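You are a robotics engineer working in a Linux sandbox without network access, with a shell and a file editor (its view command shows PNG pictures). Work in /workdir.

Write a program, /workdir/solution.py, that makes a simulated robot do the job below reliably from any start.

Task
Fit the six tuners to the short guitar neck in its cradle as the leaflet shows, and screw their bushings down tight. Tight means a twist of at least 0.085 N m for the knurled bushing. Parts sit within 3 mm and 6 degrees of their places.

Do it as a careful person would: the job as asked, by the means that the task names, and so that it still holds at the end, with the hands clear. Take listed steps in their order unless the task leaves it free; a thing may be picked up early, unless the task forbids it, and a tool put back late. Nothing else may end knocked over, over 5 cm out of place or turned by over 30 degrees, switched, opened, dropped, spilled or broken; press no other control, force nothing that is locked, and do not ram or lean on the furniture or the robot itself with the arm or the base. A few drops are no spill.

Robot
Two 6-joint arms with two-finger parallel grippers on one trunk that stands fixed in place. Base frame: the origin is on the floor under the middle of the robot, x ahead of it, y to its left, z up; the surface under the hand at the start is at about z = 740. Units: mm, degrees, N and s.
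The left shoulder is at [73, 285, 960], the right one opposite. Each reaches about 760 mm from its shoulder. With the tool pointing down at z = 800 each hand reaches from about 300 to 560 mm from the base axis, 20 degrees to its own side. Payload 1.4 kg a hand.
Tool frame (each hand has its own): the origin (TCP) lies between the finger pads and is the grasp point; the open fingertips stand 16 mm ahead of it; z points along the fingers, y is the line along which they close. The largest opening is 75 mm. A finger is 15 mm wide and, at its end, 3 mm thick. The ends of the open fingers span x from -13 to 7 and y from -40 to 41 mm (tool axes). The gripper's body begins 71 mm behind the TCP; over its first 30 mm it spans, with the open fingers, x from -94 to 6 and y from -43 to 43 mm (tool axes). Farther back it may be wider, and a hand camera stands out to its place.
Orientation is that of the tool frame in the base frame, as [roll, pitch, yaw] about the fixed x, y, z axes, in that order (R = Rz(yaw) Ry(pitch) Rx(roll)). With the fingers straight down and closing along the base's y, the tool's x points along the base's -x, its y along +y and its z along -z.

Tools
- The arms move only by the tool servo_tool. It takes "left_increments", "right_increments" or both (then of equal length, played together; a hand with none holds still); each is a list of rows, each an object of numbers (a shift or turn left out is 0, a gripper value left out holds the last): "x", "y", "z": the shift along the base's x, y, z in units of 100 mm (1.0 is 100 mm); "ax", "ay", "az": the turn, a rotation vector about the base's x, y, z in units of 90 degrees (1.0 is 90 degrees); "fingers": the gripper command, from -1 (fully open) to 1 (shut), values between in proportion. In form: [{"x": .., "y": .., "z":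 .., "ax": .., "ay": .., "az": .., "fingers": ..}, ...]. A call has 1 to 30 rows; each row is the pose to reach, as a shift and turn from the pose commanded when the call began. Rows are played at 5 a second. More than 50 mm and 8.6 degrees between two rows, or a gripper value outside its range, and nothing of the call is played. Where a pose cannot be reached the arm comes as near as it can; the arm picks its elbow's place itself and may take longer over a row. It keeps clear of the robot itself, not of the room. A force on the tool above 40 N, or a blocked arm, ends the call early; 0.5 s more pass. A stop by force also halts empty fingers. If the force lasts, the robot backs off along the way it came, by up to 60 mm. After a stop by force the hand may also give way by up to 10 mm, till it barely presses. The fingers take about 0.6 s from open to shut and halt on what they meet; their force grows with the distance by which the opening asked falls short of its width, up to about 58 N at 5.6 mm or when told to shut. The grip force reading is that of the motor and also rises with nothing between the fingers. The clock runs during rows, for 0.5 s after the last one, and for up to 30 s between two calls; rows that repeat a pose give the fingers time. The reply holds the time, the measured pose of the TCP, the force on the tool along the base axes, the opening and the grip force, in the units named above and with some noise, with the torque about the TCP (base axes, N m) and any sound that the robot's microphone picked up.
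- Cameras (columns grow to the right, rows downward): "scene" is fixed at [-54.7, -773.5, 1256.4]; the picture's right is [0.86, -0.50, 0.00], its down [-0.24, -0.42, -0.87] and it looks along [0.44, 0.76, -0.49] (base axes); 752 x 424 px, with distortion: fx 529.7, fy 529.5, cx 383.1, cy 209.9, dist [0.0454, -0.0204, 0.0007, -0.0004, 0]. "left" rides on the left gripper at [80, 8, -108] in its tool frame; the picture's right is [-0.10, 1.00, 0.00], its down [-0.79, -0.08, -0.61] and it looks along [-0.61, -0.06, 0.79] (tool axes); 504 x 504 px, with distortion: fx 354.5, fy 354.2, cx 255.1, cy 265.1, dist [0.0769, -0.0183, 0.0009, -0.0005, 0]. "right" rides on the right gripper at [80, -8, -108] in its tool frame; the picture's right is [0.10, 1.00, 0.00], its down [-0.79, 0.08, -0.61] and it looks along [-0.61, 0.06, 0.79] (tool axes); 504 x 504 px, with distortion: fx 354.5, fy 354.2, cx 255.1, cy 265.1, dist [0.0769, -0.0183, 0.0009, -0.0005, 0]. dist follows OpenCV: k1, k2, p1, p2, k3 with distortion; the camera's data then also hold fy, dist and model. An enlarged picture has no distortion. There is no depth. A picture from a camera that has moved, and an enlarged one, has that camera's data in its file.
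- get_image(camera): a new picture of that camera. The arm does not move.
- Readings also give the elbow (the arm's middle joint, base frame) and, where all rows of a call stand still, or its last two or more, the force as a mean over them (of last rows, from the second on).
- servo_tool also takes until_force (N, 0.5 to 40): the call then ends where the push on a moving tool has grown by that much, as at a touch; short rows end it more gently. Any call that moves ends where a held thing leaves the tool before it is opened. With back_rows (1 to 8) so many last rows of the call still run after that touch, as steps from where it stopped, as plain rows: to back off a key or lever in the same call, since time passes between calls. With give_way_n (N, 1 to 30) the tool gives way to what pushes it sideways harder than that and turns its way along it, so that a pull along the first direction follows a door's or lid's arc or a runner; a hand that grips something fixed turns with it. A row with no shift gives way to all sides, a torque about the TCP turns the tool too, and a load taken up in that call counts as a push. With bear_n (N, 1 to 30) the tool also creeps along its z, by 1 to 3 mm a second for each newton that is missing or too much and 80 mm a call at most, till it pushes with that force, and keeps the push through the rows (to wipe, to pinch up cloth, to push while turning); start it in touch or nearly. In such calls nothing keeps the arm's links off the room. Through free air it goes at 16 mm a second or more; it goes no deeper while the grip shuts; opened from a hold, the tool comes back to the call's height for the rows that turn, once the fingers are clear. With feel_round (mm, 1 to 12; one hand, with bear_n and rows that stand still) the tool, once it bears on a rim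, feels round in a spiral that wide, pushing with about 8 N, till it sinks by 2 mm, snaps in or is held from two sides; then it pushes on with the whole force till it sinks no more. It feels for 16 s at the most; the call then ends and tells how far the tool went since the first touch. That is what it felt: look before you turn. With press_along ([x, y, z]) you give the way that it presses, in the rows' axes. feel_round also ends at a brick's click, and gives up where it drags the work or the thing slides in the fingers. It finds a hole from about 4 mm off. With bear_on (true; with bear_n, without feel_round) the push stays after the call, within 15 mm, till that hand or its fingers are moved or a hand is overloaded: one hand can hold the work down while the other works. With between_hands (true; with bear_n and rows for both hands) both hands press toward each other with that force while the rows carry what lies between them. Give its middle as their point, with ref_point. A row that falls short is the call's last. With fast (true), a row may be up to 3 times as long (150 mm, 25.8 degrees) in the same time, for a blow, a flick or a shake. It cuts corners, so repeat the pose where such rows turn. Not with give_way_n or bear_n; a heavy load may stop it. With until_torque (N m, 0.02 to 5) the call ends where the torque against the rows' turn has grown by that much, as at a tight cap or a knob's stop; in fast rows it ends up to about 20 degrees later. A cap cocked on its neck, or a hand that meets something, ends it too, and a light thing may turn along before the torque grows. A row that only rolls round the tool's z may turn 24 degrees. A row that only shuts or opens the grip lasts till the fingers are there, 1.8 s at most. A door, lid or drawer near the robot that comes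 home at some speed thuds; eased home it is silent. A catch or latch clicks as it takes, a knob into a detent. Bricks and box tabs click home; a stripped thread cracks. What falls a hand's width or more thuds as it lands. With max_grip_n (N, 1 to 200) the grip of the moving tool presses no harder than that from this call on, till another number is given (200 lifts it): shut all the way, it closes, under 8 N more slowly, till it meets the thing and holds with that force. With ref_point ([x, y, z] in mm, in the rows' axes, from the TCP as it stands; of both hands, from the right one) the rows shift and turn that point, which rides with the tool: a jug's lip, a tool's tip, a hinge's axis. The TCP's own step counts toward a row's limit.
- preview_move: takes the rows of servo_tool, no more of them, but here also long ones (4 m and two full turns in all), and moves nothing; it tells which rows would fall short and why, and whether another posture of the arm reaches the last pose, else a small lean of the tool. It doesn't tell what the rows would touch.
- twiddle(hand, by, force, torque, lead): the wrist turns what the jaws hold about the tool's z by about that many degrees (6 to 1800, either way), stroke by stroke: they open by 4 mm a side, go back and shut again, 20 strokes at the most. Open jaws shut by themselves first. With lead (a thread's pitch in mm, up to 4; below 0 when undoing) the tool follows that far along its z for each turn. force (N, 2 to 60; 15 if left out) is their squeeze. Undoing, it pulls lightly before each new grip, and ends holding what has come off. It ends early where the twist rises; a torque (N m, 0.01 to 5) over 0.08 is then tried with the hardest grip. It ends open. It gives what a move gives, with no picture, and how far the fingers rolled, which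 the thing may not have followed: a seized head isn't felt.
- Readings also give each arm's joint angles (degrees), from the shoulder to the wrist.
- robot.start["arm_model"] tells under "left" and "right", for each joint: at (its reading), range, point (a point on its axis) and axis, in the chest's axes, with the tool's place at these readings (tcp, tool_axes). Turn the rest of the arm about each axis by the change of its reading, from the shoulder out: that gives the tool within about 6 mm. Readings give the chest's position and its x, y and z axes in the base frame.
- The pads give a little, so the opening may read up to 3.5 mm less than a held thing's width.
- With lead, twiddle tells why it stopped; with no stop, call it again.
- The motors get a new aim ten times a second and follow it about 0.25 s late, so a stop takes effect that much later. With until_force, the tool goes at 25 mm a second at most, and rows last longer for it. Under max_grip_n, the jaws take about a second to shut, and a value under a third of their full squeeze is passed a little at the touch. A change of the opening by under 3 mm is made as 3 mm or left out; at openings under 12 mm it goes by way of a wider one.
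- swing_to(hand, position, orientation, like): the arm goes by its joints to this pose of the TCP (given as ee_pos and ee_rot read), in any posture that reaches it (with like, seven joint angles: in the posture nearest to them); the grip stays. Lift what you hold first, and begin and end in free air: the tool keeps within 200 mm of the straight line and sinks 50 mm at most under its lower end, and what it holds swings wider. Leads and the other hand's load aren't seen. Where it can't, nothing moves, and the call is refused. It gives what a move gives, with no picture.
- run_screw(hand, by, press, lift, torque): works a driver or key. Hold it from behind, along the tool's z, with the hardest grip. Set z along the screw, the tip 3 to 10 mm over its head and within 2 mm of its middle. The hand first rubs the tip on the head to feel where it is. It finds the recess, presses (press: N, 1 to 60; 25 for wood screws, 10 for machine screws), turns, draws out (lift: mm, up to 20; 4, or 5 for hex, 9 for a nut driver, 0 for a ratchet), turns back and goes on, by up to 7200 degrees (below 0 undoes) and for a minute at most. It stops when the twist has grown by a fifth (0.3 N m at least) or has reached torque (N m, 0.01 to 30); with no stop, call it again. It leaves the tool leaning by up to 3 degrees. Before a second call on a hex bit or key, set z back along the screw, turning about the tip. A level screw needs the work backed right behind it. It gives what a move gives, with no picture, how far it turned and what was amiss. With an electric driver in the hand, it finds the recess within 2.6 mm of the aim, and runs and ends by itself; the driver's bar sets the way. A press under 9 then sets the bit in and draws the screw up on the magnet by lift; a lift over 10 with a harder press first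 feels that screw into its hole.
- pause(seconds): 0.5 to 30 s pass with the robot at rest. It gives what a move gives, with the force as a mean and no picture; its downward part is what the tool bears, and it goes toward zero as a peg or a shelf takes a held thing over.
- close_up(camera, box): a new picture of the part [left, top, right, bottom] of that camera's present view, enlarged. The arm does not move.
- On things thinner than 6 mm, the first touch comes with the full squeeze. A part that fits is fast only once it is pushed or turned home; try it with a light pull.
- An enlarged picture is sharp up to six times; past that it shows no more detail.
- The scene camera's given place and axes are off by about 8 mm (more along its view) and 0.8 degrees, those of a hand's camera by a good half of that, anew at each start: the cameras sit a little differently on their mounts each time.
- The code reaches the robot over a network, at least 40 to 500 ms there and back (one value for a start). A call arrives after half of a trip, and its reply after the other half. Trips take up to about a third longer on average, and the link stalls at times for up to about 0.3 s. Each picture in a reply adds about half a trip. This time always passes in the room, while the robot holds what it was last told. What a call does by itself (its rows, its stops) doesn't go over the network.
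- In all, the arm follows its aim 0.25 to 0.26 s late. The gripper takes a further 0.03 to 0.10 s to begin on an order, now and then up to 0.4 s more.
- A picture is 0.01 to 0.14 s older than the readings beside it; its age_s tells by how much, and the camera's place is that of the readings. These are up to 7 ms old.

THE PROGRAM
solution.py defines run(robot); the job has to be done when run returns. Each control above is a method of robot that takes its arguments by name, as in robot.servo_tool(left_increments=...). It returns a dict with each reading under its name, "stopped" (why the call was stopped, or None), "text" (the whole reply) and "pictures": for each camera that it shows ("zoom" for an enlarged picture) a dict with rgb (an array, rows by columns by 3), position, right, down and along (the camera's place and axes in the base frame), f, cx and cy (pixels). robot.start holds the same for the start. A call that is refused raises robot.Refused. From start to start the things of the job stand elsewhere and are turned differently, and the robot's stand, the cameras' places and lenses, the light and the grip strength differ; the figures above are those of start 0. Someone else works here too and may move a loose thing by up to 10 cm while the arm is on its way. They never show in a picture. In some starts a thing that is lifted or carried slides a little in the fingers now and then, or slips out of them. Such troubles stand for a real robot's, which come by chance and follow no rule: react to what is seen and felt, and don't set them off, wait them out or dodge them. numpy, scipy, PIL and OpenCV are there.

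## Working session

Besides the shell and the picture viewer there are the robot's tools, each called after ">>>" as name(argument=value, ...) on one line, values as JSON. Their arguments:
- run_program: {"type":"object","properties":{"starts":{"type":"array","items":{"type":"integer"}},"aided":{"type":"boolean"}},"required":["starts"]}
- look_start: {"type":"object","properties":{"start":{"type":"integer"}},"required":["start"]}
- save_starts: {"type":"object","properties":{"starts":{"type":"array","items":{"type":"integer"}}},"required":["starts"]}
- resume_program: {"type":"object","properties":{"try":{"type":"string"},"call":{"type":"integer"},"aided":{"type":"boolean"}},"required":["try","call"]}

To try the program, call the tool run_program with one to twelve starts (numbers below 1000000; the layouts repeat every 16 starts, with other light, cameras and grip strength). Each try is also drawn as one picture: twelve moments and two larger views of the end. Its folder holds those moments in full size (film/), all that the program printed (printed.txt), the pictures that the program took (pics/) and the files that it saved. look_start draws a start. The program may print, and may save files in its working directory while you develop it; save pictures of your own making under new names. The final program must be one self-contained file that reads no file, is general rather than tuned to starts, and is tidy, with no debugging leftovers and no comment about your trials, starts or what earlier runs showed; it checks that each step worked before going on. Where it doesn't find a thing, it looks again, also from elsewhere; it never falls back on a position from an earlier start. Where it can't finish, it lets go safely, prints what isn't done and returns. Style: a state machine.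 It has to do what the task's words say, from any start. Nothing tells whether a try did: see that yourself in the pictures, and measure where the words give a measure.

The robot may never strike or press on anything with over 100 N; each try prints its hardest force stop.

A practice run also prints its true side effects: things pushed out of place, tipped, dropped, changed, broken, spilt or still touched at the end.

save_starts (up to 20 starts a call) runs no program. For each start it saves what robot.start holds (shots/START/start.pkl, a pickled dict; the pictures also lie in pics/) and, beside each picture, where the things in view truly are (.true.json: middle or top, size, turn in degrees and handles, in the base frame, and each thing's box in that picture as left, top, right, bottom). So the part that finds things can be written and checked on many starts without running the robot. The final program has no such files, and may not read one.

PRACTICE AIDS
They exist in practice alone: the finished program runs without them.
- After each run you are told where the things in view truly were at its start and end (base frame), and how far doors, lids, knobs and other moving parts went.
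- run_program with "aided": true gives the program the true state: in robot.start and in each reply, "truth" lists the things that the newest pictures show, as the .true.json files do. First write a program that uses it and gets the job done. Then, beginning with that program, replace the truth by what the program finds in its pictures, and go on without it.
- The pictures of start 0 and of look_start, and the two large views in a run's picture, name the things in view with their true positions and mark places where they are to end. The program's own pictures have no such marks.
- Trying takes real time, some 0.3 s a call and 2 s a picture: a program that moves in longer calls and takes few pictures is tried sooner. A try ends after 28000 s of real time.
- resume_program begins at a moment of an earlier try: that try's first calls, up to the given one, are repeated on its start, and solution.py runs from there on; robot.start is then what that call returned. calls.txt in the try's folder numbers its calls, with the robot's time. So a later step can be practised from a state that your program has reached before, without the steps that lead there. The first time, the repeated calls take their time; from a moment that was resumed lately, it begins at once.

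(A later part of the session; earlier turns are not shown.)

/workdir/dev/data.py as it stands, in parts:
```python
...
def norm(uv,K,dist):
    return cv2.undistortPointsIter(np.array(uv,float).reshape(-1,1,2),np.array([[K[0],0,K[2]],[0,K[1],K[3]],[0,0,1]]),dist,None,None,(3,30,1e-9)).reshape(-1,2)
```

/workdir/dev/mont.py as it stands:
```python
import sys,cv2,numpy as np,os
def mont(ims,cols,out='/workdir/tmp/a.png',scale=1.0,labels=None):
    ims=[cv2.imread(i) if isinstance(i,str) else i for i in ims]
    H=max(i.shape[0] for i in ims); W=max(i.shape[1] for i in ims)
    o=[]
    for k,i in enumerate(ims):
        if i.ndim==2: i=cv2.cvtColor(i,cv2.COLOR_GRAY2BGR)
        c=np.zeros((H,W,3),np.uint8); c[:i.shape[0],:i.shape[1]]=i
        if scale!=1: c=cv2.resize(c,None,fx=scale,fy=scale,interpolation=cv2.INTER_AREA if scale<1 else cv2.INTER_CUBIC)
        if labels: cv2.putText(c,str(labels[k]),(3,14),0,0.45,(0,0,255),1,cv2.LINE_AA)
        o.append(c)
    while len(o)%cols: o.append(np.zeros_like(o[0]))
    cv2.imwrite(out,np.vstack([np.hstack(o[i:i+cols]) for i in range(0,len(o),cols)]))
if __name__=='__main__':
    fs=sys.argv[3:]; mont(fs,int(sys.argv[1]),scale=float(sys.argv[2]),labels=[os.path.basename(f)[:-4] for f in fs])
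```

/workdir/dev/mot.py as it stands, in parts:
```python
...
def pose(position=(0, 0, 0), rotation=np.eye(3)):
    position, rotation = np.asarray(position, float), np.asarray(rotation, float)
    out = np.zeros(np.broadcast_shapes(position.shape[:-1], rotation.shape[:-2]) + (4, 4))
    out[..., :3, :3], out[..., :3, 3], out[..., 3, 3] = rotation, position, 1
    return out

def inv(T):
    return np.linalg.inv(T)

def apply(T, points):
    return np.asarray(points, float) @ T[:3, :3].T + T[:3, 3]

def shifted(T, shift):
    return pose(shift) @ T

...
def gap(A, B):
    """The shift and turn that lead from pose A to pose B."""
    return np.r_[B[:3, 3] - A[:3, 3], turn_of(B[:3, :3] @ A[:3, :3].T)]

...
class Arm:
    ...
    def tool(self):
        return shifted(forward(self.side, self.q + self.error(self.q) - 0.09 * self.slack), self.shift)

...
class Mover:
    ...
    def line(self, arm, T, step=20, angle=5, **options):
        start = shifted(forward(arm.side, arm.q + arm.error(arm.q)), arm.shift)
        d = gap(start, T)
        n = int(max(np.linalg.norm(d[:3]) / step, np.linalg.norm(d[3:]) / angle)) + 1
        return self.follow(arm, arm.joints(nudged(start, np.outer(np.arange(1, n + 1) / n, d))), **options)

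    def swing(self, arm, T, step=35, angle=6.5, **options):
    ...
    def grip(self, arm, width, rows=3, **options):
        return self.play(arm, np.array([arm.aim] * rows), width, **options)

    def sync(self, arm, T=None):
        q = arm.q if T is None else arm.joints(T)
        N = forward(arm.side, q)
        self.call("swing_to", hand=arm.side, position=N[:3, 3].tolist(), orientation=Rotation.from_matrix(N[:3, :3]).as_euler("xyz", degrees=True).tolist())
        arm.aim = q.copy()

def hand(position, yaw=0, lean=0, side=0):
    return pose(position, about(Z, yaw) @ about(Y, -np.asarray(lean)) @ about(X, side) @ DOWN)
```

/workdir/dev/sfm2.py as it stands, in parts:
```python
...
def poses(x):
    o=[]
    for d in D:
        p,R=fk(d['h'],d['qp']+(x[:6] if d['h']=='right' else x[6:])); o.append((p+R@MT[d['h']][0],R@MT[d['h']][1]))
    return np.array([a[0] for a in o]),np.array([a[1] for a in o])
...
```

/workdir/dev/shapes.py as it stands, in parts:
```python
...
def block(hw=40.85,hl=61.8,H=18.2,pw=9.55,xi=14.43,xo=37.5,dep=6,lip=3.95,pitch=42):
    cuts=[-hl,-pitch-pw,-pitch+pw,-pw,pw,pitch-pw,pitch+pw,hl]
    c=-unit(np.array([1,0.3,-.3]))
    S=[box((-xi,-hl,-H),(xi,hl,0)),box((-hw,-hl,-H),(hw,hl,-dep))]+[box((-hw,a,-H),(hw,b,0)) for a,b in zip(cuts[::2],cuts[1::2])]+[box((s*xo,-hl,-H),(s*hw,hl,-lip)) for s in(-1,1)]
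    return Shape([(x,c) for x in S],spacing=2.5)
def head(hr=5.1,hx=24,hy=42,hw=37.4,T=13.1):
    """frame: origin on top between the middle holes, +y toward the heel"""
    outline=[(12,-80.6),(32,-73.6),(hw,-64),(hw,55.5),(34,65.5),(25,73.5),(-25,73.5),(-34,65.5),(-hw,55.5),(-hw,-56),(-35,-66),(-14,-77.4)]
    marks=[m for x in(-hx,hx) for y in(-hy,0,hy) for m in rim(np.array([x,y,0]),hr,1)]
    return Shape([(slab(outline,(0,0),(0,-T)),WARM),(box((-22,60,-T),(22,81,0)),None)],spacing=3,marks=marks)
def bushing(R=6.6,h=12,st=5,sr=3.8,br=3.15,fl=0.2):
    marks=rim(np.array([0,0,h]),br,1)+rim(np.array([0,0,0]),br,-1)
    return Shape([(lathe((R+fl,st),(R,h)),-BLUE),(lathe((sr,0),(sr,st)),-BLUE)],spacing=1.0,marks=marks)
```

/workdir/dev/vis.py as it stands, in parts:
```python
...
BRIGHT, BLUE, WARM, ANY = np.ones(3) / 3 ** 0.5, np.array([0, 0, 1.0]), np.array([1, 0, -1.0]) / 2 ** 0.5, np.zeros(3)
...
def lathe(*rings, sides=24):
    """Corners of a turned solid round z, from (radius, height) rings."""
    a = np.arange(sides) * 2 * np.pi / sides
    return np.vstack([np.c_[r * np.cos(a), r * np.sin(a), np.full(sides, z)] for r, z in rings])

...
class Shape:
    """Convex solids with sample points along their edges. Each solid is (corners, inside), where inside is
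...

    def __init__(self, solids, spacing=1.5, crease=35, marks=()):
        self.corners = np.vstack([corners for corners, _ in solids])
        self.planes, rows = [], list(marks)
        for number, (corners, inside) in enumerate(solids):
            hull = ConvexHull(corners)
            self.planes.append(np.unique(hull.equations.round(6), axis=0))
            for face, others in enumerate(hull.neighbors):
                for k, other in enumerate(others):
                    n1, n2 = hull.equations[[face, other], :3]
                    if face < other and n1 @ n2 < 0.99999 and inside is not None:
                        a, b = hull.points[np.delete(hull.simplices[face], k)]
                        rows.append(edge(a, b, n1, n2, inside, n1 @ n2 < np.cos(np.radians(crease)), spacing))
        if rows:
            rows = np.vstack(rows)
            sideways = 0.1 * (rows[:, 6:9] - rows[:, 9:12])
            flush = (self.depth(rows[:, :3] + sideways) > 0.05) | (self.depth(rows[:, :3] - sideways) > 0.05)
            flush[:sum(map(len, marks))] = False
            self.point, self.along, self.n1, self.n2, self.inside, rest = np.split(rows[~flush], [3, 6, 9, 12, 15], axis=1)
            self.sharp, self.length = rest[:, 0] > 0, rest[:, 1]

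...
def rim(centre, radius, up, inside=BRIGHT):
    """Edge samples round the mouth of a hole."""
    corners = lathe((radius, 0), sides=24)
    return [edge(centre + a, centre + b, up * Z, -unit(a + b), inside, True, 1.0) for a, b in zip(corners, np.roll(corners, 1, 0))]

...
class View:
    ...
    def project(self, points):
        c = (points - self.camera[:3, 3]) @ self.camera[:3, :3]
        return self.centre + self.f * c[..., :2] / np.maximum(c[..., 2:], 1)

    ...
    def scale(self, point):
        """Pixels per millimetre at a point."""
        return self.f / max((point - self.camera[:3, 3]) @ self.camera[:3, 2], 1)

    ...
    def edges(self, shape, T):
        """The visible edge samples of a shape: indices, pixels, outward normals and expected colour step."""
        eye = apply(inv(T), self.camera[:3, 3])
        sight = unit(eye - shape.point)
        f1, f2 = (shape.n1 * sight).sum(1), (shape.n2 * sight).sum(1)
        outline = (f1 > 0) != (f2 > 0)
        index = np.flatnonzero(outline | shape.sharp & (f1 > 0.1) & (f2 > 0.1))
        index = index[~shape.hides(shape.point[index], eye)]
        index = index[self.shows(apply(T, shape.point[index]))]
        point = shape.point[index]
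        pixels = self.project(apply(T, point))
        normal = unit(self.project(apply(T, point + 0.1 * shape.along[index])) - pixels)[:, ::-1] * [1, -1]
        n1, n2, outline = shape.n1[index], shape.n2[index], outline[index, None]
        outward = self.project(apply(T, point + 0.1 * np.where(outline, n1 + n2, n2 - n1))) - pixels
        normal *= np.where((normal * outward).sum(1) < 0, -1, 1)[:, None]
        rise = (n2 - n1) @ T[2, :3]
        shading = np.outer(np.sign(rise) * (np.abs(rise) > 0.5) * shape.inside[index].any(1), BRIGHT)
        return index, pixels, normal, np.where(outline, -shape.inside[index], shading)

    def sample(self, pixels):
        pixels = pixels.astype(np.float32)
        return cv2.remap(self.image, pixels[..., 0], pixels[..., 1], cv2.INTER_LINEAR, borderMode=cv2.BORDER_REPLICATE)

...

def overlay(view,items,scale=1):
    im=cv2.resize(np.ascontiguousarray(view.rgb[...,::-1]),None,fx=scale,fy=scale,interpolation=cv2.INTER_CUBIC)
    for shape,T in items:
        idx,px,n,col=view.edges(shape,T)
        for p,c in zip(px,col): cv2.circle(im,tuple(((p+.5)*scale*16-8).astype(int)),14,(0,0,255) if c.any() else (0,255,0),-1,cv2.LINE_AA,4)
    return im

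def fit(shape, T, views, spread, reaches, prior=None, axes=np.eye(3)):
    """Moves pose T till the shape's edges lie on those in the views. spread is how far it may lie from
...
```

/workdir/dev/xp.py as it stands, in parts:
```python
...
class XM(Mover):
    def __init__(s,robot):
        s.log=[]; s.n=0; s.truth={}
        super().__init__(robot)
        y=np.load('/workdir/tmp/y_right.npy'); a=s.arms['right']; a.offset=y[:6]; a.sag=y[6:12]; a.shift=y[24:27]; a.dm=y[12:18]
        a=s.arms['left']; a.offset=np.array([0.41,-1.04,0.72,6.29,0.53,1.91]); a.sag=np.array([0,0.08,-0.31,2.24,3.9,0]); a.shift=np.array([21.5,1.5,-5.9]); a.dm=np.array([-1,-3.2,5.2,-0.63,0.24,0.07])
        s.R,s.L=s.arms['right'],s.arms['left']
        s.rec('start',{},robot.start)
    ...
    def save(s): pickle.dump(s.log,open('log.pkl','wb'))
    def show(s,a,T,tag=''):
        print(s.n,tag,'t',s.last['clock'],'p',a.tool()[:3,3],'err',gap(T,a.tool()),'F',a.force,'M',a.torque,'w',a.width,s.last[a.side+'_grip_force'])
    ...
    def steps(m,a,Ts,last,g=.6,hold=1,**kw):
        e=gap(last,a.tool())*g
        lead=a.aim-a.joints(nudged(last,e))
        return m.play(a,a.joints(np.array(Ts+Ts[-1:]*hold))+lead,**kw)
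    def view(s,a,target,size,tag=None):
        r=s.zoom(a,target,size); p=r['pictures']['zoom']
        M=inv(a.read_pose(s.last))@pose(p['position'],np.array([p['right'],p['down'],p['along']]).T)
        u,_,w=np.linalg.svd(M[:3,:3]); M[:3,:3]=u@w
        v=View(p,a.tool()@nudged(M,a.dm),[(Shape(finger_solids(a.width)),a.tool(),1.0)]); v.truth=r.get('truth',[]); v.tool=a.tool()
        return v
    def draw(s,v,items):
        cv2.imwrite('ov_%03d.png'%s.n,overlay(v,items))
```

View /workdir/tmp/a.png

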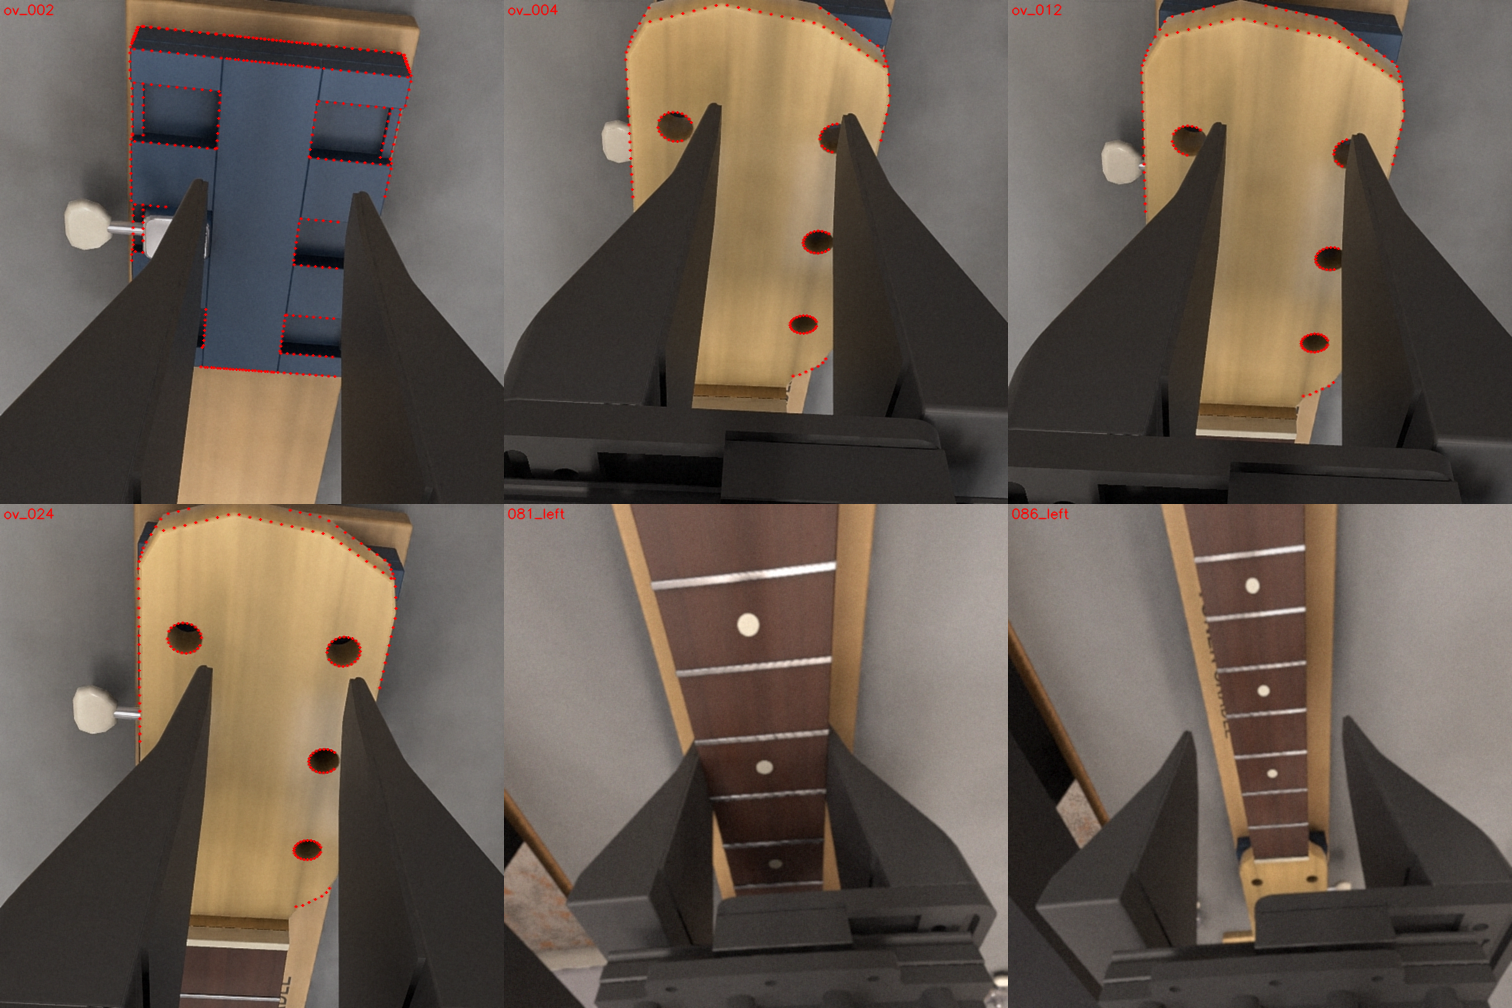

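```bash
cd /workdir
cat > solution.py <<'E'
import sys,os,time
sys.path.insert(0,'/workdir/dev')
from xp import *
def run(robot):
    m=XM(robot); a=m.R; l=m.L
    for x in(a,l): x.lag=np.array([0.1,0.35,0.27,0.8,0.5,0.7])
    H,U=head(),bushing(); tr=lambda v,p,d=30:[(t['centre'],t['yaw'],t['tilt'],t['foot_top_z']) for t in v.truth if 'bushing' in t['name'] and np.linalg.norm(np.array(t['centre'])-p)<d]
    m.sync(a); m.grip(a,30)
    TU=pose([347,-204,740]); vs=[]
    for yaw,z in((50,840),(0,830),(0,790)):
        m.swing(a,hand([347,-204,z],yaw),hold=2); v=m.view(a,TU[:3,3]+[0,0,6],45); vs.append(v)
        TU,_=fit(U,TU,vs,[5,5,2,.1,.1,.01],[4,3,2,1,.5,.5]); m.draw(v,[(U,TU)]); print(TU[:3,3],tr(v,TU[:3,3]))
    G=hand(TU[:3,3]+[0,0,6.5+16],0); m.line(a,shifted(G,[0,0,10]),hold=2); m.steps(a,[shifted(G,[0,0,5]),G],shifted(G,[0,0,10]),.8); m.show(a,G)
    m.grip(a,0,5); m.show(a,G,'grip'); rel=inv(a.tool())@TU
    m.line(a,shifted(G,[0,0,75])); P=np.array([341,-106,805.]); m.line(a,hand(P+[0,0,22.5+12]),hold=3)
    v=m.view(a,(a.tool()@rel)[:3,3]+[0,0,6],30); TU,_=fit(U,a.tool()@rel,[v],[2,.3,1,2,2,.01],[2,1,.5,.3]); m.draw(v,[(U,TU)]); print('inhand',(inv(a.tool())@TU)[:3,3],rel[:3,3],tr(v,TU[:3,3])); rel=inv(a.tool())@TU
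    v=m.view(a,[317,-106,790],150); TH,_=fit(H,pose([317.4,-106.7,789.7]),[v],[4,4,4,1,1,1],[3,2,1,.5,.5]); m.draw(v,[(H,TH)]); P=apply(TH,[24,0,0]); print('hole',P)
    at=lambda z:pose(P+[0,0,z])@pose(-rel[:3,:3].T@rel[:3,3]*0)@hand([0,0,0])@pose(-rel[:3,3])
    m.line(a,at(23),hold=2); m.show(a,at(23)); m.steps(a,[at(21),at(19)],at(23),.8); m.show(a,at(19))
    m.steps(a,[at(17),at(16)],at(19),.6); m.show(a,at(16)); last=16
    for z in(13,9,5,2,0,-2):
        m.steps(a,[at((z+last)/2),at(z)],at(last),.3 if z>8 else 0); m.show(a,at(z),z); last=z
        v=m.view(a,P+[0,0,8],45); print(tr(v,P))
    m.grip(a,26); m.show(a,at(z),'open'); v=m.view(a,P+[0,0,8],45); print(tr(v,P))
    m.save()
E
```

```text
(no output)
```

>>> resume_program(try="016_start0", call=69, aided=true)

```text
start 0: the program ran to its end; ended at 127 s after 32 calls; force stops 0; side effects: tn neck is still touched; picture: runs/017_start0/film.png
truly, at the start (base frame, mm): short guitar neck middle [472.0, 124.0, 753.0], turned -88.0 degrees; sealed tuner middle [332.0, -445.0, 760.0], turned -9.0 degrees; sealed tuner middle [625.0, -275.0, 760.0], turned -54.0 degrees; sealed tuner middle [337.0, -310.0, 769.0], turned 180.0 degrees; sealed tuner middle [397.0, -320.0, 769.0], turned -163.0 degrees; sealed tuner middle [207.0, -170.0, 760.0], turned -8.0 degrees; sealed tuner middle [526.0, -226.0, 760.0], turned -2.0 degrees; knurled bushing middle [215.0, -1.0, 746.0], turned -2.0 degrees; knurled bushing middle [347.0, -204.0, 746.0], turned 155.0 degrees; knurled bushing middle [331.0, -257.0, 755.0], turned -41.0 degrees; knurled bushing middle [396.0, -188.0, 746.0], turned -160.0 degrees; knurled bushing middle [525.0, -289.0, 746.0], turned -42.0 degrees;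 tuner board middle [357.0, -285.0, 749.0], turned -90.0 degrees; neck cradle middle [317.0, 120.0, 765.0], turned -90.0 degrees; red patch lead middle [439.0, -567.0, 743.0]; tuner leaflet middle [663.0, -21.0, 873.0], turned -93.0 degrees
truly, at the end (base frame, mm): short guitar neck middle [316.0, 113.0, 790.0], turned -90.0 degrees; sealed tuner middle [356.0, -105.0, 786.0], turned -90.0 degrees; sealed tuner middle [625.0, -275.0, 760.0], turned -54.0 degrees; sealed tuner middle [337.0, -310.0, 769.0], turned 180.0 degrees; sealed tuner middle [397.0, -320.0, 769.0], turned -163.0 degrees; sealed tuner middle [207.0, -170.0, 760.0], turned -8.0 degrees; sealed tuner middle [526.0, -226.0, 760.0], turned -2.0 degrees; knurled bushing middle [313.0, -163.0, 797.0], turned 73.0 degrees; knurled bushing middle [331.0, -257.0, 755.0], turned -41.0 degrees; knurled bushing middle [396.0, -188.0, 746.0], turned -160.0 degrees; knurled bushing middle [525.0, -289.0, 746.0], turned -42.0 degrees; neck cradle middle [317.0, 120.0, 765.0], turned -90.0 degrees; tuner board middle [357.0, -285.0, 749.0], turned -90.0 degrees; tuner leaflet middle [663.0, -21.0, 873.0], turned -93.0 degrees
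[ 345.56 -208.19  741.37] [([347.0, -204.0, 746.0], 155.0, 0, [740.0, 752.0])]
[ 345.66 -208.    740.83] [([347.0, -204.0, 746.0], 155.0, 0, [740.0, 752.0])]
[ 347.01 -206.1   740.22] [([347.0, -204.0, 746.0], 155.0, 0, [740.0, 752.0])]
10  t 104.9 p [ 347.45 -209.31  763.19] err [ 0.45 -3.21  0.47 -0.44  0.1   0.44] F [-0.1 -1.8  5.2] M [ 0.12  0.11 -0.02] w 30.6 0.1
11 grip t 107.4 p [ 348.58 -207.95  761.6 ] err [ 1.57 -1.85 -1.12  0.02 -0.46  0.44] F [ 2.21 -0.56  4.07] M [-0.04  0.05  0.  ] w 12.7 39.7
inhand [ 0.91  1.93 21.24] [ 1.73  1.86 21.37] [([338.0, -101.0, 824.0], 157.0, 1, [818.0, 830.0])]
hole [ 339.68 -107.41  789.24]
16  t 113.4 p [ 342.59 -107.86  834.98] err [ 2.    1.47  1.5   0.27 -0.27  0.18] F [1.01 1.38 0.57] M [ 0.04  0.08 -0.03] w 12.7 39.4
17  t 114.7 p [ 340.89 -110.02  828.8 ] err [ 0.3  -0.69 -0.68  0.3  -0.4   0.18] F [0.4 0.8 0.9] M [-0.02  0.06 -0.05] w 12.7 39.3
18  t 115.9 p [ 341.33 -110.23  827.11] err [ 0.74 -0.89  0.63  0.01 -0.35  0.22] F [-2.9 -2.   4.4] M [ 0.02  0.06 -0.03] w 12.7 39.3
19 13 t 117.2 p [ 341.58 -110.16  826.41] err [ 0.98 -0.82  2.93  0.01 -0.35  0.24] F [-0.2 -1.3 10.1] M [-0.03  0.    0.03] w 12.7 39.8
[([340.0, -107.0, 811.0], 157.0, 1, [805.0, 817.0])]
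21 9 t 118.7 p [ 340.78 -109.27  825.18] err [0.19 0.07 5.7  0.41 0.25 0.16] F [-0.2 -0.8 17.8] M [ 0.12  0.07 -0.05] w 12.7 38.9
[([340.0, -107.0, 811.0], 157.0, 1, [805.0, 817.0])]
23 5 t 120.2 p [ 339.39 -109.72  823.82] err [-1.2  -0.39  8.34  0.36  0.56  0.33] F [ 1.2 -1.1 23.8] M [ 0.11  0.09 -0.02] w 12.7 39.7
[([339.0, -107.0, 811.0], 157.0, 1, [805.0, 817.0])]
25 2 t 121.8 p [ 337.78 -110.3   822.04] err [-2.81 -0.96  9.56  0.34  0.99  0.33] F [ 1.8 -1.2 27.3] M [0.05 0.11 0.  ] w 12.9 39.6
[([338.0, -107.0, 811.0], 158.0, 6, [804.0, 818.0])]
27 0 t 123.4 p [ 333.91 -111.44  810.05] err [-6.68 -2.11 -0.43  0.12  1.67  0.4 ] F [-1.3  0.2  2.2] M [0.02 0.08 0.08] w 12.9 35.5
[([332.0, -108.0, 799.0], 156.0, 52, [789.0, 810.0])]
29 -2 t 124.9 p [ 333.88 -111.36  809.05] err [-6.71 -2.03  0.57  0.12  1.67  0.4 ] F [-0.1 -0.7  4.2] M [-0.02  0.06  0.02] w 12.9 34.4
[([332.0, -108.0, 798.0], 156.0, 53, [788.0, 809.0])]
31 open t 126.6 p [ 338.39 -110.32  806.78] err [-2.2  -0.98 -1.7  -0.19  0.41  0.54] F [-3.12 -2.12  1.84] M [-0.02  0.06  0.04] w 25.8 0.1
[]
```

```bash
cd /workdir; ls runs/017_start0 runs/017_start0/pics | tr '\n' ' '; python3 dev/mont.py 3 1 runs/017_start0/ov_0{04,08,14,15}.png $(ls runs/017_start0/pics/*zoom.png | sed -n '7p;9p')
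```

```text
runs/017_start0: calls.txt film film.png log.pkl ov_004.png ov_006.png ov_008.png ov_014.png ov_015.png pics printed.txt solution.py  runs/017_start0/pics: 088_left.json 088_left.png 093_zoom.json 093_zoom.png 096_zoom.json 096_zoom.png 098_zoom.json 098_zoom.png 105_zoom.json 105_zoom.png 106_zoom.json 106_zoom.png 112_zoom.json 112_zoom.png 114_zoom.json 114_zoom.png 117_zoom.json 117_zoom.png 119_zoom.json 119_zoom.png 121_zoom.json 121_zoom.png 123_zoom.json 123_zoom.png 126_zoom.json 126_zoom.png 
```

View /workdir/tmp/a.png

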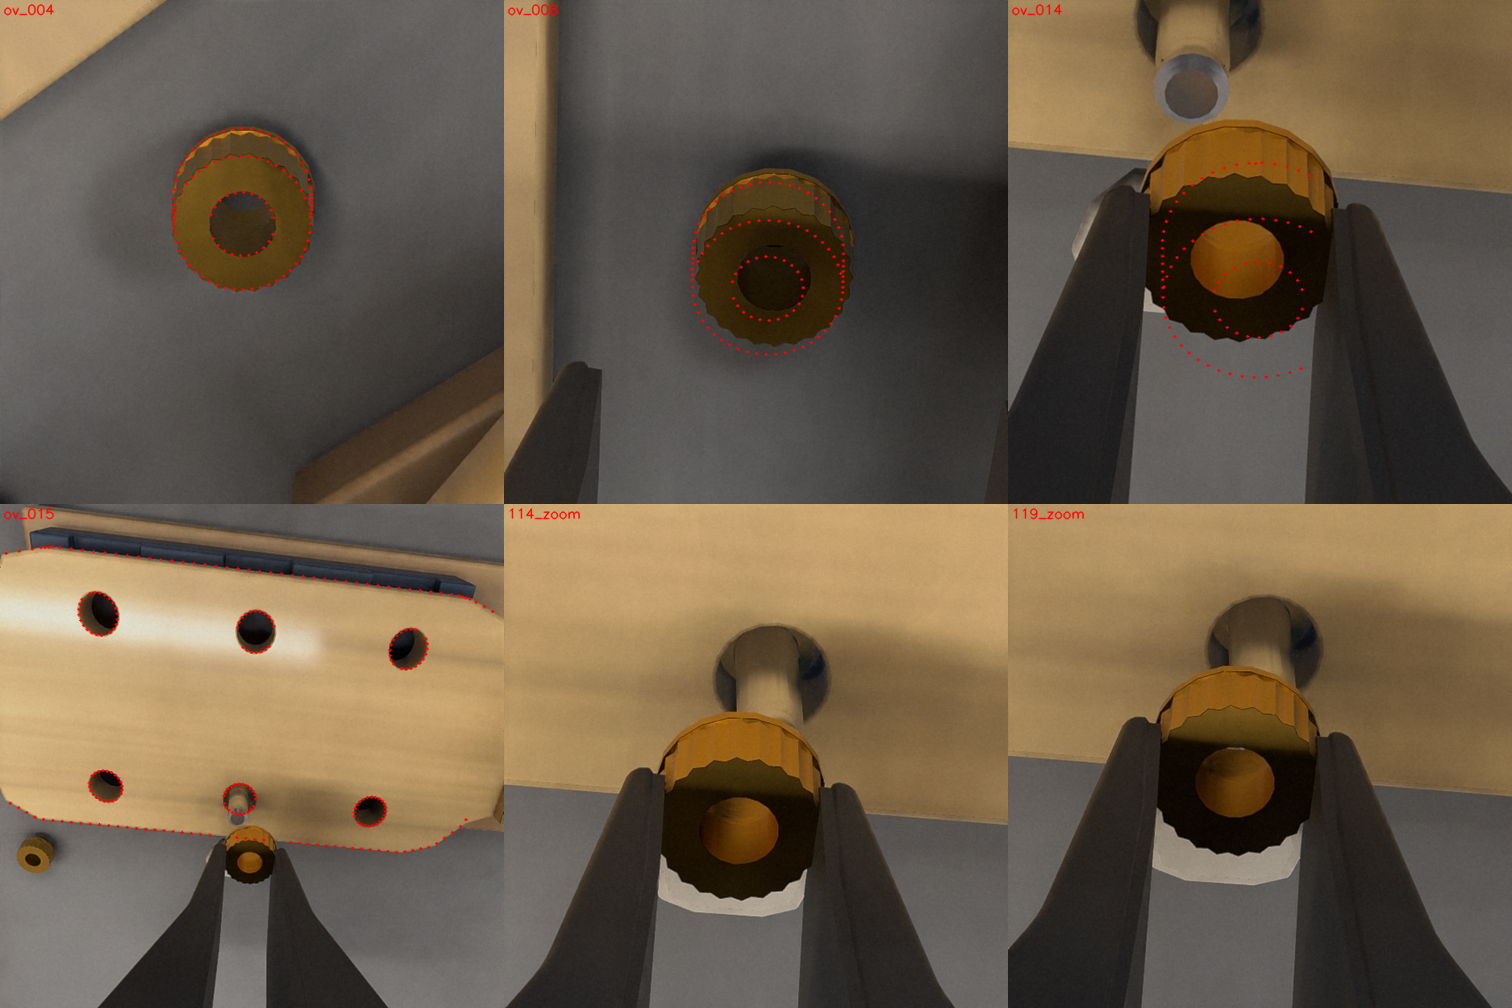

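```bash
cd /workdir; python3 - <<'E'
s=open('dev/vis.py').read()
s=s.replace('''def overlay(view''','''    def support(self, shape, T, shifts=np.zeros((1, 3)), slack=0.35):
        """For each shift of a pose, the share of the shape's outline that the picture bears out, and its length."""
        index, pixels, normal, colour = self.edges(shape, T)
        if len(index) == 0:
            return np.zeros(len(shifts)), 0.0
        middle = apply(T, shape.point[index].mean(0))
        spots = pixels[:, None] + (self.project(middle + shifts) - self.project(middle))
        across = normal[:, None] * max(slack * self.scale(middle), 1.0)
        change = self.sample(spots + across) - self.sample(spots - across)
        power = np.where(colour.any(1)[:, None], np.einsum("nsc,nc->ns", change, colour), np.linalg.norm(change, axis=2) - 0.25)
        weight = shape.length[index] * np.where(colour.any(1), 1, 0.6)
        return weight @ np.tanh(power / 0.8) / weight.sum(), weight.sum()

def grid(reach, step, axes=(X, Y)):
    ticks = [np.arange(-round(r / step), round(r / step) + 1) * step for r in np.broadcast_to(reach, len(axes))]
    return np.stack(np.meshgrid(*ticks), -1).reshape(-1, len(axes)) @ np.array(axes)

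def search(shape, poses, views, shifts, slack=0.35):
    """The best supported of the given poses under any of the shifts, and its support."""
    scores = np.array([np.mean([view.support(shape, T, shifts, slack)[0] for view in views], axis=0) for T in poses])
    i, k = np.unravel_index(scores.argmax(), scores.shape)
    return shifted(poses[i], shifts[k]), scores[i, k]

def overlay(view''')
open('dev/vis.py','w').write(s)
s=open('dev/shapes.py').read()
a=s.index('def bushing')
s=s[:a]+'''def bushing(R=6.7,h=12,st=5,sr=3.8,br=3.15,fl=0.3):
    marks=rim(np.array([0,0,h]),br,1,ANY)+rim(np.array([0,0,0]),br,-1,ANY)
    return Shape([(lathe((R+fl,st),(R,h)),-BLUE),(lathe((sr,0),(sr,st)),-BLUE)],spacing=1.0,marks=marks)
def post():
    return Shape([(lathe((3,26),(3,38.6),(2,40)),ANY)],spacing=.7,crease=30)
'''
open('dev/shapes.py','w').write(s)
s=open('dev/vis.py').read()
s=s.replace("shading = np.outer(np.sign(rise) * (np.abs(rise) > 0.5) * shape.inside[index].any(1), BRIGHT)","shading = np.outer(np.sign(rise) * (np.abs(rise) > 0.5) * shape.inside[index].any(1) * shape.matte, BRIGHT)")
s=s.replace("def __init__(self, solids, spacing=1.5, crease=35, marks=()):\n","def __init__(self, solids, spacing=1.5, crease=35, marks=(), matte=True):\n        self.matte = matte\n")
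open('dev/vis.py','w').write(s)
s=open('dev/shapes.py').read()
s=s.replace("-BLUE)],spacing=1.0,marks=marks)","-BLUE)],spacing=1.0,marks=marks,matte=False)")
open('dev/shapes.py','w').write(s)
E
cat > solution.py <<'E'
import sys,os,time
sys.path.insert(0,'/workdir/dev')
from xp import *
def run(robot):
    m=XM(robot); a=m.R; l=m.L
    for x in(a,l): x.lag=np.array([0.1,0.35,0.27,0.8,0.5,0.7])
    H,U,PO=head(),bushing(),post(); tr=lambda v,p,d=30:[(t['centre'],t['yaw'],t['tilt'],t['foot_top_z']) for t in v.truth if 'bushing' in t['name'] and np.linalg.norm(np.array(t['centre'])-p)<d]
    m.sync(a); m.grip(a,30)
    TU=pose([347,-204,740]); vs=[]
    for yaw,z in((0,830),(0,800),(0,780)):
        m.swing(a,hand([347,-204,z],yaw),hold=2); v=m.view(a,TU[:3,3]+[0,0,6],45); vs=[v]
        TU,sc=search(U,[TU],vs,grid(6,.3)); TU,_=fit(U,TU,vs,[5,5,.5,.1,.1,.01],[1,.5,.5]); m.draw(v,[(U,TU)]); print(TU[:3,3],sc,tr(v,TU[:3,3]))
    G=hand(TU[:3,3]+[0,0,6.5+16],0); m.line(a,shifted(G,[0,0,10]),hold=2); m.steps(a,[shifted(G,[0,0,7]),shifted(G,[0,0,5])],shifted(G,[0,0,10]),.8); m.steps(a,[shifted(G,[0,0,2]),G],shifted(G,[0,0,5]),.8); m.show(a,G)
    m.grip(a,0,5); m.show(a,G,'grip'); rel=inv(a.tool())@TU
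    m.line(a,shifted(G,[0,0,75])); P=np.array([341,-106,805.]); m.line(a,hand(P+[0,0,22.5+12]),hold=3)
    v=m.view(a,(a.tool()@rel)[:3,3]+[0,0,0],45); TU,sc=search(U,[a.tool()@rel],[v],grid(4,.3)); TU,_=fit(U,TU,[v],[2,2,.5,1,1,.01],[1,.5,.3]); print('inhand',(inv(a.tool())@TU)[:3,3],rel[:3,3],sc,tr(v,TU[:3,3])); rel=inv(a.tool())@TU
    w=m.view(a,[317,-106,790],150); TH,_=fit(H,pose([317.4,-106.7,789.7]),[w],[4,4,4,1,1,1],[3,2,1,.5,.5]); P=apply(TH,[24,0,0]); print('hole',P)
    TP,sc=search(PO,[pose(P-[0,0,24.5])],[v],grid(2,.2)); TP,_=fit(PO,TP,[v],[1,1,.3,.1,.1,.01],[.5,.3]); m.draw(v,[(U,TU),(PO,TP)]); P=apply(TP,[0,0,24.5]); print('post',P,sc)
    at=lambda z:pose(P+[0,0,z])@hand([0,0,0])@pose(-rel[:3,3])
    for k in range(4):
        m.line(a,at(23),hold=2); m.show(a,at(23)); m.steps(a,[at(21),at(19)],at(23),.8); m.show(a,at(19))
        m.steps(a,[at(17),at(16)],at(19),.6); m.show(a,at(16)); m.steps(a,[at(14),at(12)],at(16),.5); m.show(a,at(12)); last=12
        if gap(at(12),a.tool())[2]<1.5: break
    for z in(9,6,4,2,0,-2):
        m.steps(a,[at((z+last)/2),at(z)],at(last),0); m.show(a,at(z),z); last=z
        v=m.view(a,P+[0,0,8],45); print(tr(v,P))
        if a.force[2]>12: break
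    m.grip(a,26); m.show(a,at(z),'open'); v=m.view(a,P+[0,0,8],45); print(tr(v,P))
    m.save()
E
```

```text
(no output)
```

>>> resume_program(try="016_start0", call=69, aided=true)

```text
start 0: the program ran to its end; ended at 129 s after 34 calls; force stops 0; side effects: tn neck is still touched; tn tuner0 is still touched; picture: runs/018_start0/film.png
truly, at the start (base frame, mm): short guitar neck middle [472.0, 124.0, 753.0], turned -88.0 degrees; sealed tuner middle [332.0, -445.0, 760.0], turned -9.0 degrees; sealed tuner middle [625.0, -275.0, 760.0], turned -54.0 degrees; sealed tuner middle [337.0, -310.0, 769.0], turned 180.0 degrees; sealed tuner middle [397.0, -320.0, 769.0], turned -163.0 degrees; sealed tuner middle [207.0, -170.0, 760.0], turned -8.0 degrees; sealed tuner middle [526.0, -226.0, 760.0], turned -2.0 degrees; knurled bushing middle [215.0, -1.0, 746.0], turned -2.0 degrees; knurled bushing middle [347.0, -204.0, 746.0], turned 155.0 degrees; knurled bushing middle [331.0, -257.0, 755.0], turned -41.0 degrees; knurled bushing middle [396.0, -188.0, 746.0], turned -160.0 degrees; knurled bushing middle [525.0, -289.0, 746.0], turned -42.0 degrees; tuner board middle [357.0, -285.0, 749.0], turned -90.0 degrees; neck cradle middle [317.0, 120.0, 765.0], turned -90.0 degrees; red patch lead middle [439.0, -567.0, 743.0]; tuner leaflet middle [663.0, -21.0, 873.0], turned -93.0 degrees
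truly, at the end (base frame, mm): short guitar neck middle [317.0, 111.0, 791.0], turned -90.0 degrees; sealed tuner middle [355.0, -106.0, 786.0], turned -90.0 degrees; sealed tuner middle [625.0, -275.0, 760.0], turned -54.0 degrees; sealed tuner middle [337.0, -310.0, 769.0], turned 180.0 degrees; sealed tuner middle [397.0, -320.0, 769.0], turned -163.0 degrees; sealed tuner middle [207.0, -170.0, 760.0], turned -8.0 degrees; sealed tuner middle [526.0, -226.0, 760.0], turned -2.0 degrees; knurled bushing middle [350.0, -206.0, 747.0], turned 180.0 degrees; knurled bushing middle [331.0, -257.0, 755.0], turned -41.0 degrees; knurled bushing middle [396.0, -188.0, 746.0], turned -160.0 degrees; knurled bushing middle [525.0, -289.0, 746.0], turned -42.0 degrees; neck cradle middle [317.0, 120.0, 765.0], turned -90.0 degrees; tuner board middle [357.0, -285.0, 749.0], turned -90.0 degrees; tuner leaflet middle [663.0, -21.0, 873.0], turned -93.0 degrees
[ 345.24 -206.78  740.  ] 0.9518394341932948 [([347.0, -204.0, 746.0], 155.0, 0, [740.0, 752.0])]
[ 346.36 -205.82  739.97] 0.9871199810473259 [([347.0, -204.0, 746.0], 155.0, 0, [740.0, 752.0])]
[ 345.99 -205.15  739.88] 0.9641828008904559 [([347.0, -204.0, 746.0], 155.0, 0, [740.0, 752.0])]
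11  t 106.0 p [ 338.48 -207.02  767.39] err [-7.51 -1.87  5.01 -0.37  1.69  0.06] F [ 3.8 -5.3 32.9] M [ 0.7   0.39 -0.12] w 30.4 0.1
12 grip t 108.5 p [ 350.58 -201.73  756.69] err [ 4.59  3.42 -5.69  0.73 -1.63 -0.51] F [ 0.91 -0.81 14.51] M [-0.01  0.05 -0.05] w 0.0 37.2
inhand [ 5.14 -5.97 16.63] [ 5.03 -3.68 16.63] 0.2702536434931454 []
hole [ 339.17 -106.62  789.53]
post [ 339.06 -106.99  789.51] 0.8606928479084883
17  t 114.5 p [346.6  -99.22 826.3 ] err [ 2.4   1.8  -2.85  0.3  -0.37  0.29] F [-2.47 -1.29  1.21] M [-0.01  0.05 -0.05] w 0.0 36.7
18  t 115.7 p [ 347.06 -100.19  825.15] err [ 2.86  0.83  0.    0.28 -0.34  0.1 ] F [-3.2 -1.6  0.6] M [ 0.02  0.03 -0.04] w 0.0 37.4
19  t 117.0 p [ 344.43 -102.31  822.28] err [ 0.23 -1.29  0.13  0.06  0.04  0.07] F [0.3 0.  1.7] M [ 0.05  0.07 -0.02] w 0.0 37.8
20  t 118.3 p [ 345.02 -101.75  819.13] err [ 0.82 -0.73  0.99  0.17 -0.15  0.07] F [-1.6  0.6  1.9] M [-0.01  0.05 -0.05] w 0.0 37.0
21 9 t 119.5 p [ 344.9  -101.56  815.81] err [ 0.7  -0.54  0.66  0.25 -0.26  0.11] F [-0.7 -0.1  2.1] M [0.   0.05 0.01] w 0.0 37.3
[]
23 6 t 121.1 p [ 345.24 -101.36  812.18] err [ 1.03 -0.34  0.04  0.31 -0.28  0.07] F [-2.1 -0.4  1.7] M [-0.03  0.02 -0.04] w 0.0 37.5
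[]
25 4 t 122.6 p [ 345.24 -100.94  810.35] err [ 1.03  0.08  0.2   0.39 -0.38  0.11] F [-0.5  1.1  2.8] M [-0.04  0.03 -0.03] w 0.0 37.2
[]
27 2 t 124.2 p [ 345.33 -100.77  808.65] err [ 1.13  0.25  0.51  0.39 -0.38  0.15] F [ 0.3 -0.2  3.4] M [-0.03  0.08  0.05] w 0.0 37.3
[]
29 0 t 125.7 p [345.53 -99.99 805.61] err [ 1.32  1.03 -0.53  0.5  -0.57  0.21] F [1.5 0.7 3.6] M [-0.08  0.07  0.04] w 0.0 37.1
[]
31 -2 t 127.2 p [ 345.68 -100.08  805.31] err [ 1.47  0.94  1.16  0.5  -0.57  0.21] F [-1.1 -0.9  4.7] M [-0.02  0.07  0.01] w 0.0 37.6
[]
33 open t 129.0 p [345.4  -91.83 806.14] err [ 1.2   9.19  1.99  2.73 -0.25 -0.2 ] F [0.1  3.08 7.92] M [-0.18  0.01 -0.01] w 25.8 0.0
[]
```

```bash
cd /workdir; sed -i 's/347,-204/396,-188/g' solution.py
```

```text
(no output)
```

>>> resume_program(try="016_start0", call=69, aided=true)

```text
start 0: the program ran to its end; ended at 137 s after 36 calls; force stops 0; side effects: none; picture: runs/019_start0/film.png
truly, at the start (base frame, mm): short guitar neck middle [472.0, 124.0, 753.0], turned -88.0 degrees; sealed tuner middle [332.0, -445.0, 760.0], turned -9.0 degrees; sealed tuner middle [625.0, -275.0, 760.0], turned -54.0 degrees; sealed tuner middle [337.0, -310.0, 769.0], turned 180.0 degrees; sealed tuner middle [397.0, -320.0, 769.0], turned -163.0 degrees; sealed tuner middle [207.0, -170.0, 760.0], turned -8.0 degrees; sealed tuner middle [526.0, -226.0, 760.0], turned -2.0 degrees; knurled bushing middle [215.0, -1.0, 746.0], turned -2.0 degrees; knurled bushing middle [347.0, -204.0, 746.0], turned 155.0 degrees; knurled bushing middle [331.0, -257.0, 755.0], turned -41.0 degrees; knurled bushing middle [396.0, -188.0, 746.0], turned -160.0 degrees; knurled bushing middle [525.0, -289.0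, 746.0], turned -42.0 degrees; tuner board middle [357.0, -285.0, 749.0], turned -90.0 degrees; neck cradle middle [317.0, 120.0, 765.0], turned -90.0 degrees; red patch lead middle [439.0, -567.0, 743.0]; tuner leaflet middle [663.0, -21.0, 873.0], turned -93.0 degrees
truly, at the end (base frame, mm): short guitar neck middle [316.0, 112.0, 790.0], turned -90.0 degrees; sealed tuner middle [356.0, -105.0, 786.0], turned -90.0 degrees; sealed tuner middle [625.0, -275.0, 760.0], turned -54.0 degrees; sealed tuner middle [337.0, -310.0, 769.0], turned 180.0 degrees; sealed tuner middle [397.0, -320.0, 769.0], turned -163.0 degrees; sealed tuner middle [207.0, -170.0, 760.0], turned -8.0 degrees; sealed tuner middle [526.0, -226.0, 760.0], turned -2.0 degrees; knurled bushing middle [347.0, -204.0, 746.0], turned 155.0 degrees; knurled bushing middle [331.0, -257.0, 755.0], turned -41.0 degrees; knurled bushing middle [346.0, -112.0, 798.0], turned -134.0 degrees; knurled bushing middle [525.0, -289.0, 746.0], turned -42.0 degrees; neck cradle middle [317.0, 120.0, 765.0], turned -90.0 degrees; tuner board middle [357.0, -285.0, 749.0], turned -90.0 degrees; tuner leaflet middle [663.0, -21.0, 873.0], turned -93.0 degrees
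3.26] err [-0.19  0.99 -1.15 -0.17  0.28  0.36] F [-0.72  0.29  1.63] M [ 0.04  0.06 -0.03] w 12.7 39.2
18  t 115.6 p [ 340.61 -109.18  829.4 ] err [-1.21 -1.51 -1.   -0.19  0.31  0.07] F [0.6 1.8 2.4] M [-0.04 -0.03 -0.04] w 12.7 38.6
19  t 116.8 p [ 340.82 -109.71  828.99] err [-1.   -2.04  1.59 -0.18  0.41  0.15] F [-2.7 -0.7  4.9] M [-0.04 -0.03 -0.06] w 12.7 39.2
20  t 118.1 p [ 339.94 -109.02  827.31] err [-1.89 -1.35  3.9   0.27  0.4   0.25] F [-2.4 -1.9 13.9] M [ 0.04  0.03 -0.02] w 12.7 39.7
21  t 119.4 p [ 342.   -109.05  835.68] err [ 0.18 -1.38  1.27 -0.34  0.12 -0.26] F [ 0.78 -0.28 -2.19] M [ 0.05 -0.05  0.04] w 12.7 39.0
22  t 120.7 p [ 341.51 -108.3   835.03] err [-0.31 -0.63  4.63 -0.43  0.02 -0.03] F [0.7 0.9 1.2] M [0.02 0.05 0.04] w 12.7 39.4
23  t 122.0 p [ 341.95 -108.05  829.58] err [ 0.12 -0.38  2.17 -0.12 -0.37 -0.07] F [-0.2 -0.2  3. ] M [-0.02  0.05  0.04] w 12.7 39.1
24  t 123.2 p [ 341.62 -107.9   828.37] err [-0.21 -0.23  4.97 -0.1  -0.22 -0.08] F [-1.3 -1.5 13.1] M [-0.04  0.03  0.03] w 12.7 39.2
25  t 124.5 p [ 341.54 -107.66  834.08] err [-0.28  0.01 -0.32 -0.19  0.03 -0.04] F [ 0.74  0.1  -2.29] M [ 0.01  0.01 -0.04] w 12.7 39.4
26  t 125.8 p [ 340.4  -108.62  833.05] err [-1.42 -0.95  2.65 -0.27  0.21 -0.  ] F [-1.8  0.  -1.1] M [-0.02 -0.03 -0.01] w 12.7 39.6
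27  t 127.0 p [ 341.91 -107.87  831.28] err [ 0.08 -0.2   3.88 -0.1   0.02  0.03] F [-1.6 -0.4  1.2] M [-0.04  0.   -0.05] w 12.7 38.9
28  t 128.3 p [ 340.98 -107.76  828.62] err [-0.84 -0.09  5.22  0.12  0.09  0.13] F [ 2.9  1.2 10.7] M [-0.07  0.06 -0.04] w 12.7 38.9
29  t 129.6 p [ 341.96 -107.61  834.1 ] err [ 0.13  0.06 -0.31  0.08  0.08  0.08] F [ 0.68 -0.02 -2.54] M [ 0.03 -0.05  0.05] w 12.7 39.8
30  t 130.9 p [ 341.77 -108.14  833.52] err [-0.05 -0.47  3.12  0.04  0.15  0.06] F [ 2.1  2.  -0.6] M [0.   0.02 0.04] w 12.7 39.4
31  t 132.1 p [ 341.73 -108.35  831.14] err [-0.09 -0.69  3.73  0.1   0.03  0.07] F [-1.1 -0.5  2. ] M [0.   0.1  0.03] w 12.7 39.6
32  t 133.4 p [ 341.26 -108.05  828.65] err [-0.56 -0.38  5.25  0.06  0.11  0.07] F [ 0.5 -0.2  8.5] M [0.   0.06 0.05] w 12.7 38.7
33 9 t 134.7 p [ 340.88 -108.04  827.83] err [-0.95 -0.37  7.43  0.01  0.28  0.06] F [-2.1 -1.  13.6] M [0.05 0.03 0.05] w 12.7 39.2
[([342.0, -106.0, 811.0], -161.0, 1, [805.0, 817.0])]
35 open t 136.4 p [ 342.45 -107.86  822.96] err [ 0.62 -0.19  2.56 -0.14 -0.12 -0.12] F [ 0.03 -0.84  4.31] M [0.04 0.08 0.02] w 25.5 0.1
[([346.0, -112.0, 798.0], -134.0, 89, [790.0, 807.0])]
```

```bash
cd /workdir; head -12 runs/019_start0/printed.txt | cut -c1-250;  python3 dev/mont.py 3 1 runs/019_start0/ov_*.png $(ls runs/019_start0/pics/*zoom.png | tail -2)
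```

```text
[ 393.84 -190.03  740.02] 0.9749546336959549 [([396.0, -188.0, 746.0], -160.0, 0, [740.0, 752.0])]
[ 394.74 -188.85  739.98] 0.9820548755319803 [([396.0, -188.0, 746.0], -160.0, 0, [740.0, 752.0])]
[ 394.49 -189.65  739.88] 0.9718263705936203 [([396.0, -188.0, 746.0], -160.0, 0, [740.0, 752.0])]
11  t 106.0 p [ 394.39 -189.47  763.13] err [-0.1   0.18  0.75 -0.01 -0.18 -0.06] F [-0.1  0.1  2.6] M [-0.04  0.04 -0.04] w 30.8 0.1
12 grip t 108.5 p [ 393.96 -189.21  762.39] err [-0.53  0.44  0.01  0.03 -0.05  0.21] F [-2.4  -0.75  2.15] M [ 0.   -0.02 -0.02] w 12.7 39.7
inhand [ 0.26  0.24 22.62] [-0.51 -0.45 22.51] 0.9998229854636356 [([343.0, -98.0, 824.0], -160.0, 0, [818.0, 830.0])]
hole [ 342.01 -107.45  788.78]
post [ 341.57 -107.43  788.78] 0.9437440230293995
17  t 114.3 p [ 341.63 -106.68  833.26] err [-0.19  0.99 -1.15 -0.17  0.28  0.36] F [-0.72  0.29  1.63] M [ 0.04  0.06 -0.03] w 12.7 39.2
18  t 115.6 p [ 340.61 -109.18  829.4 ] err [-1.21 -1.51 -1.   -0.19  0.31  0.07] F [0.6 1.8 2.4] M [-0.04 -0.03 -0.04] w 12.7 38.6
19  t 116.8 p [ 340.82 -109.71  828.99] err [-1.   -2.04  1.59 -0.18  0.41  0.15] F [-2.7 -0.7  4.9] M [-0.04 -0.03 -0.06] w 12.7 39.2
20  t 118.1 p [ 339.94 -109.02  827.31] err [-1.89 -1.35  3.9   0.27  0.4   0.25] F [-2.4 -1.9 13.9] M [ 0.04  0.03 -0.02] w 12.7 39.7
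```

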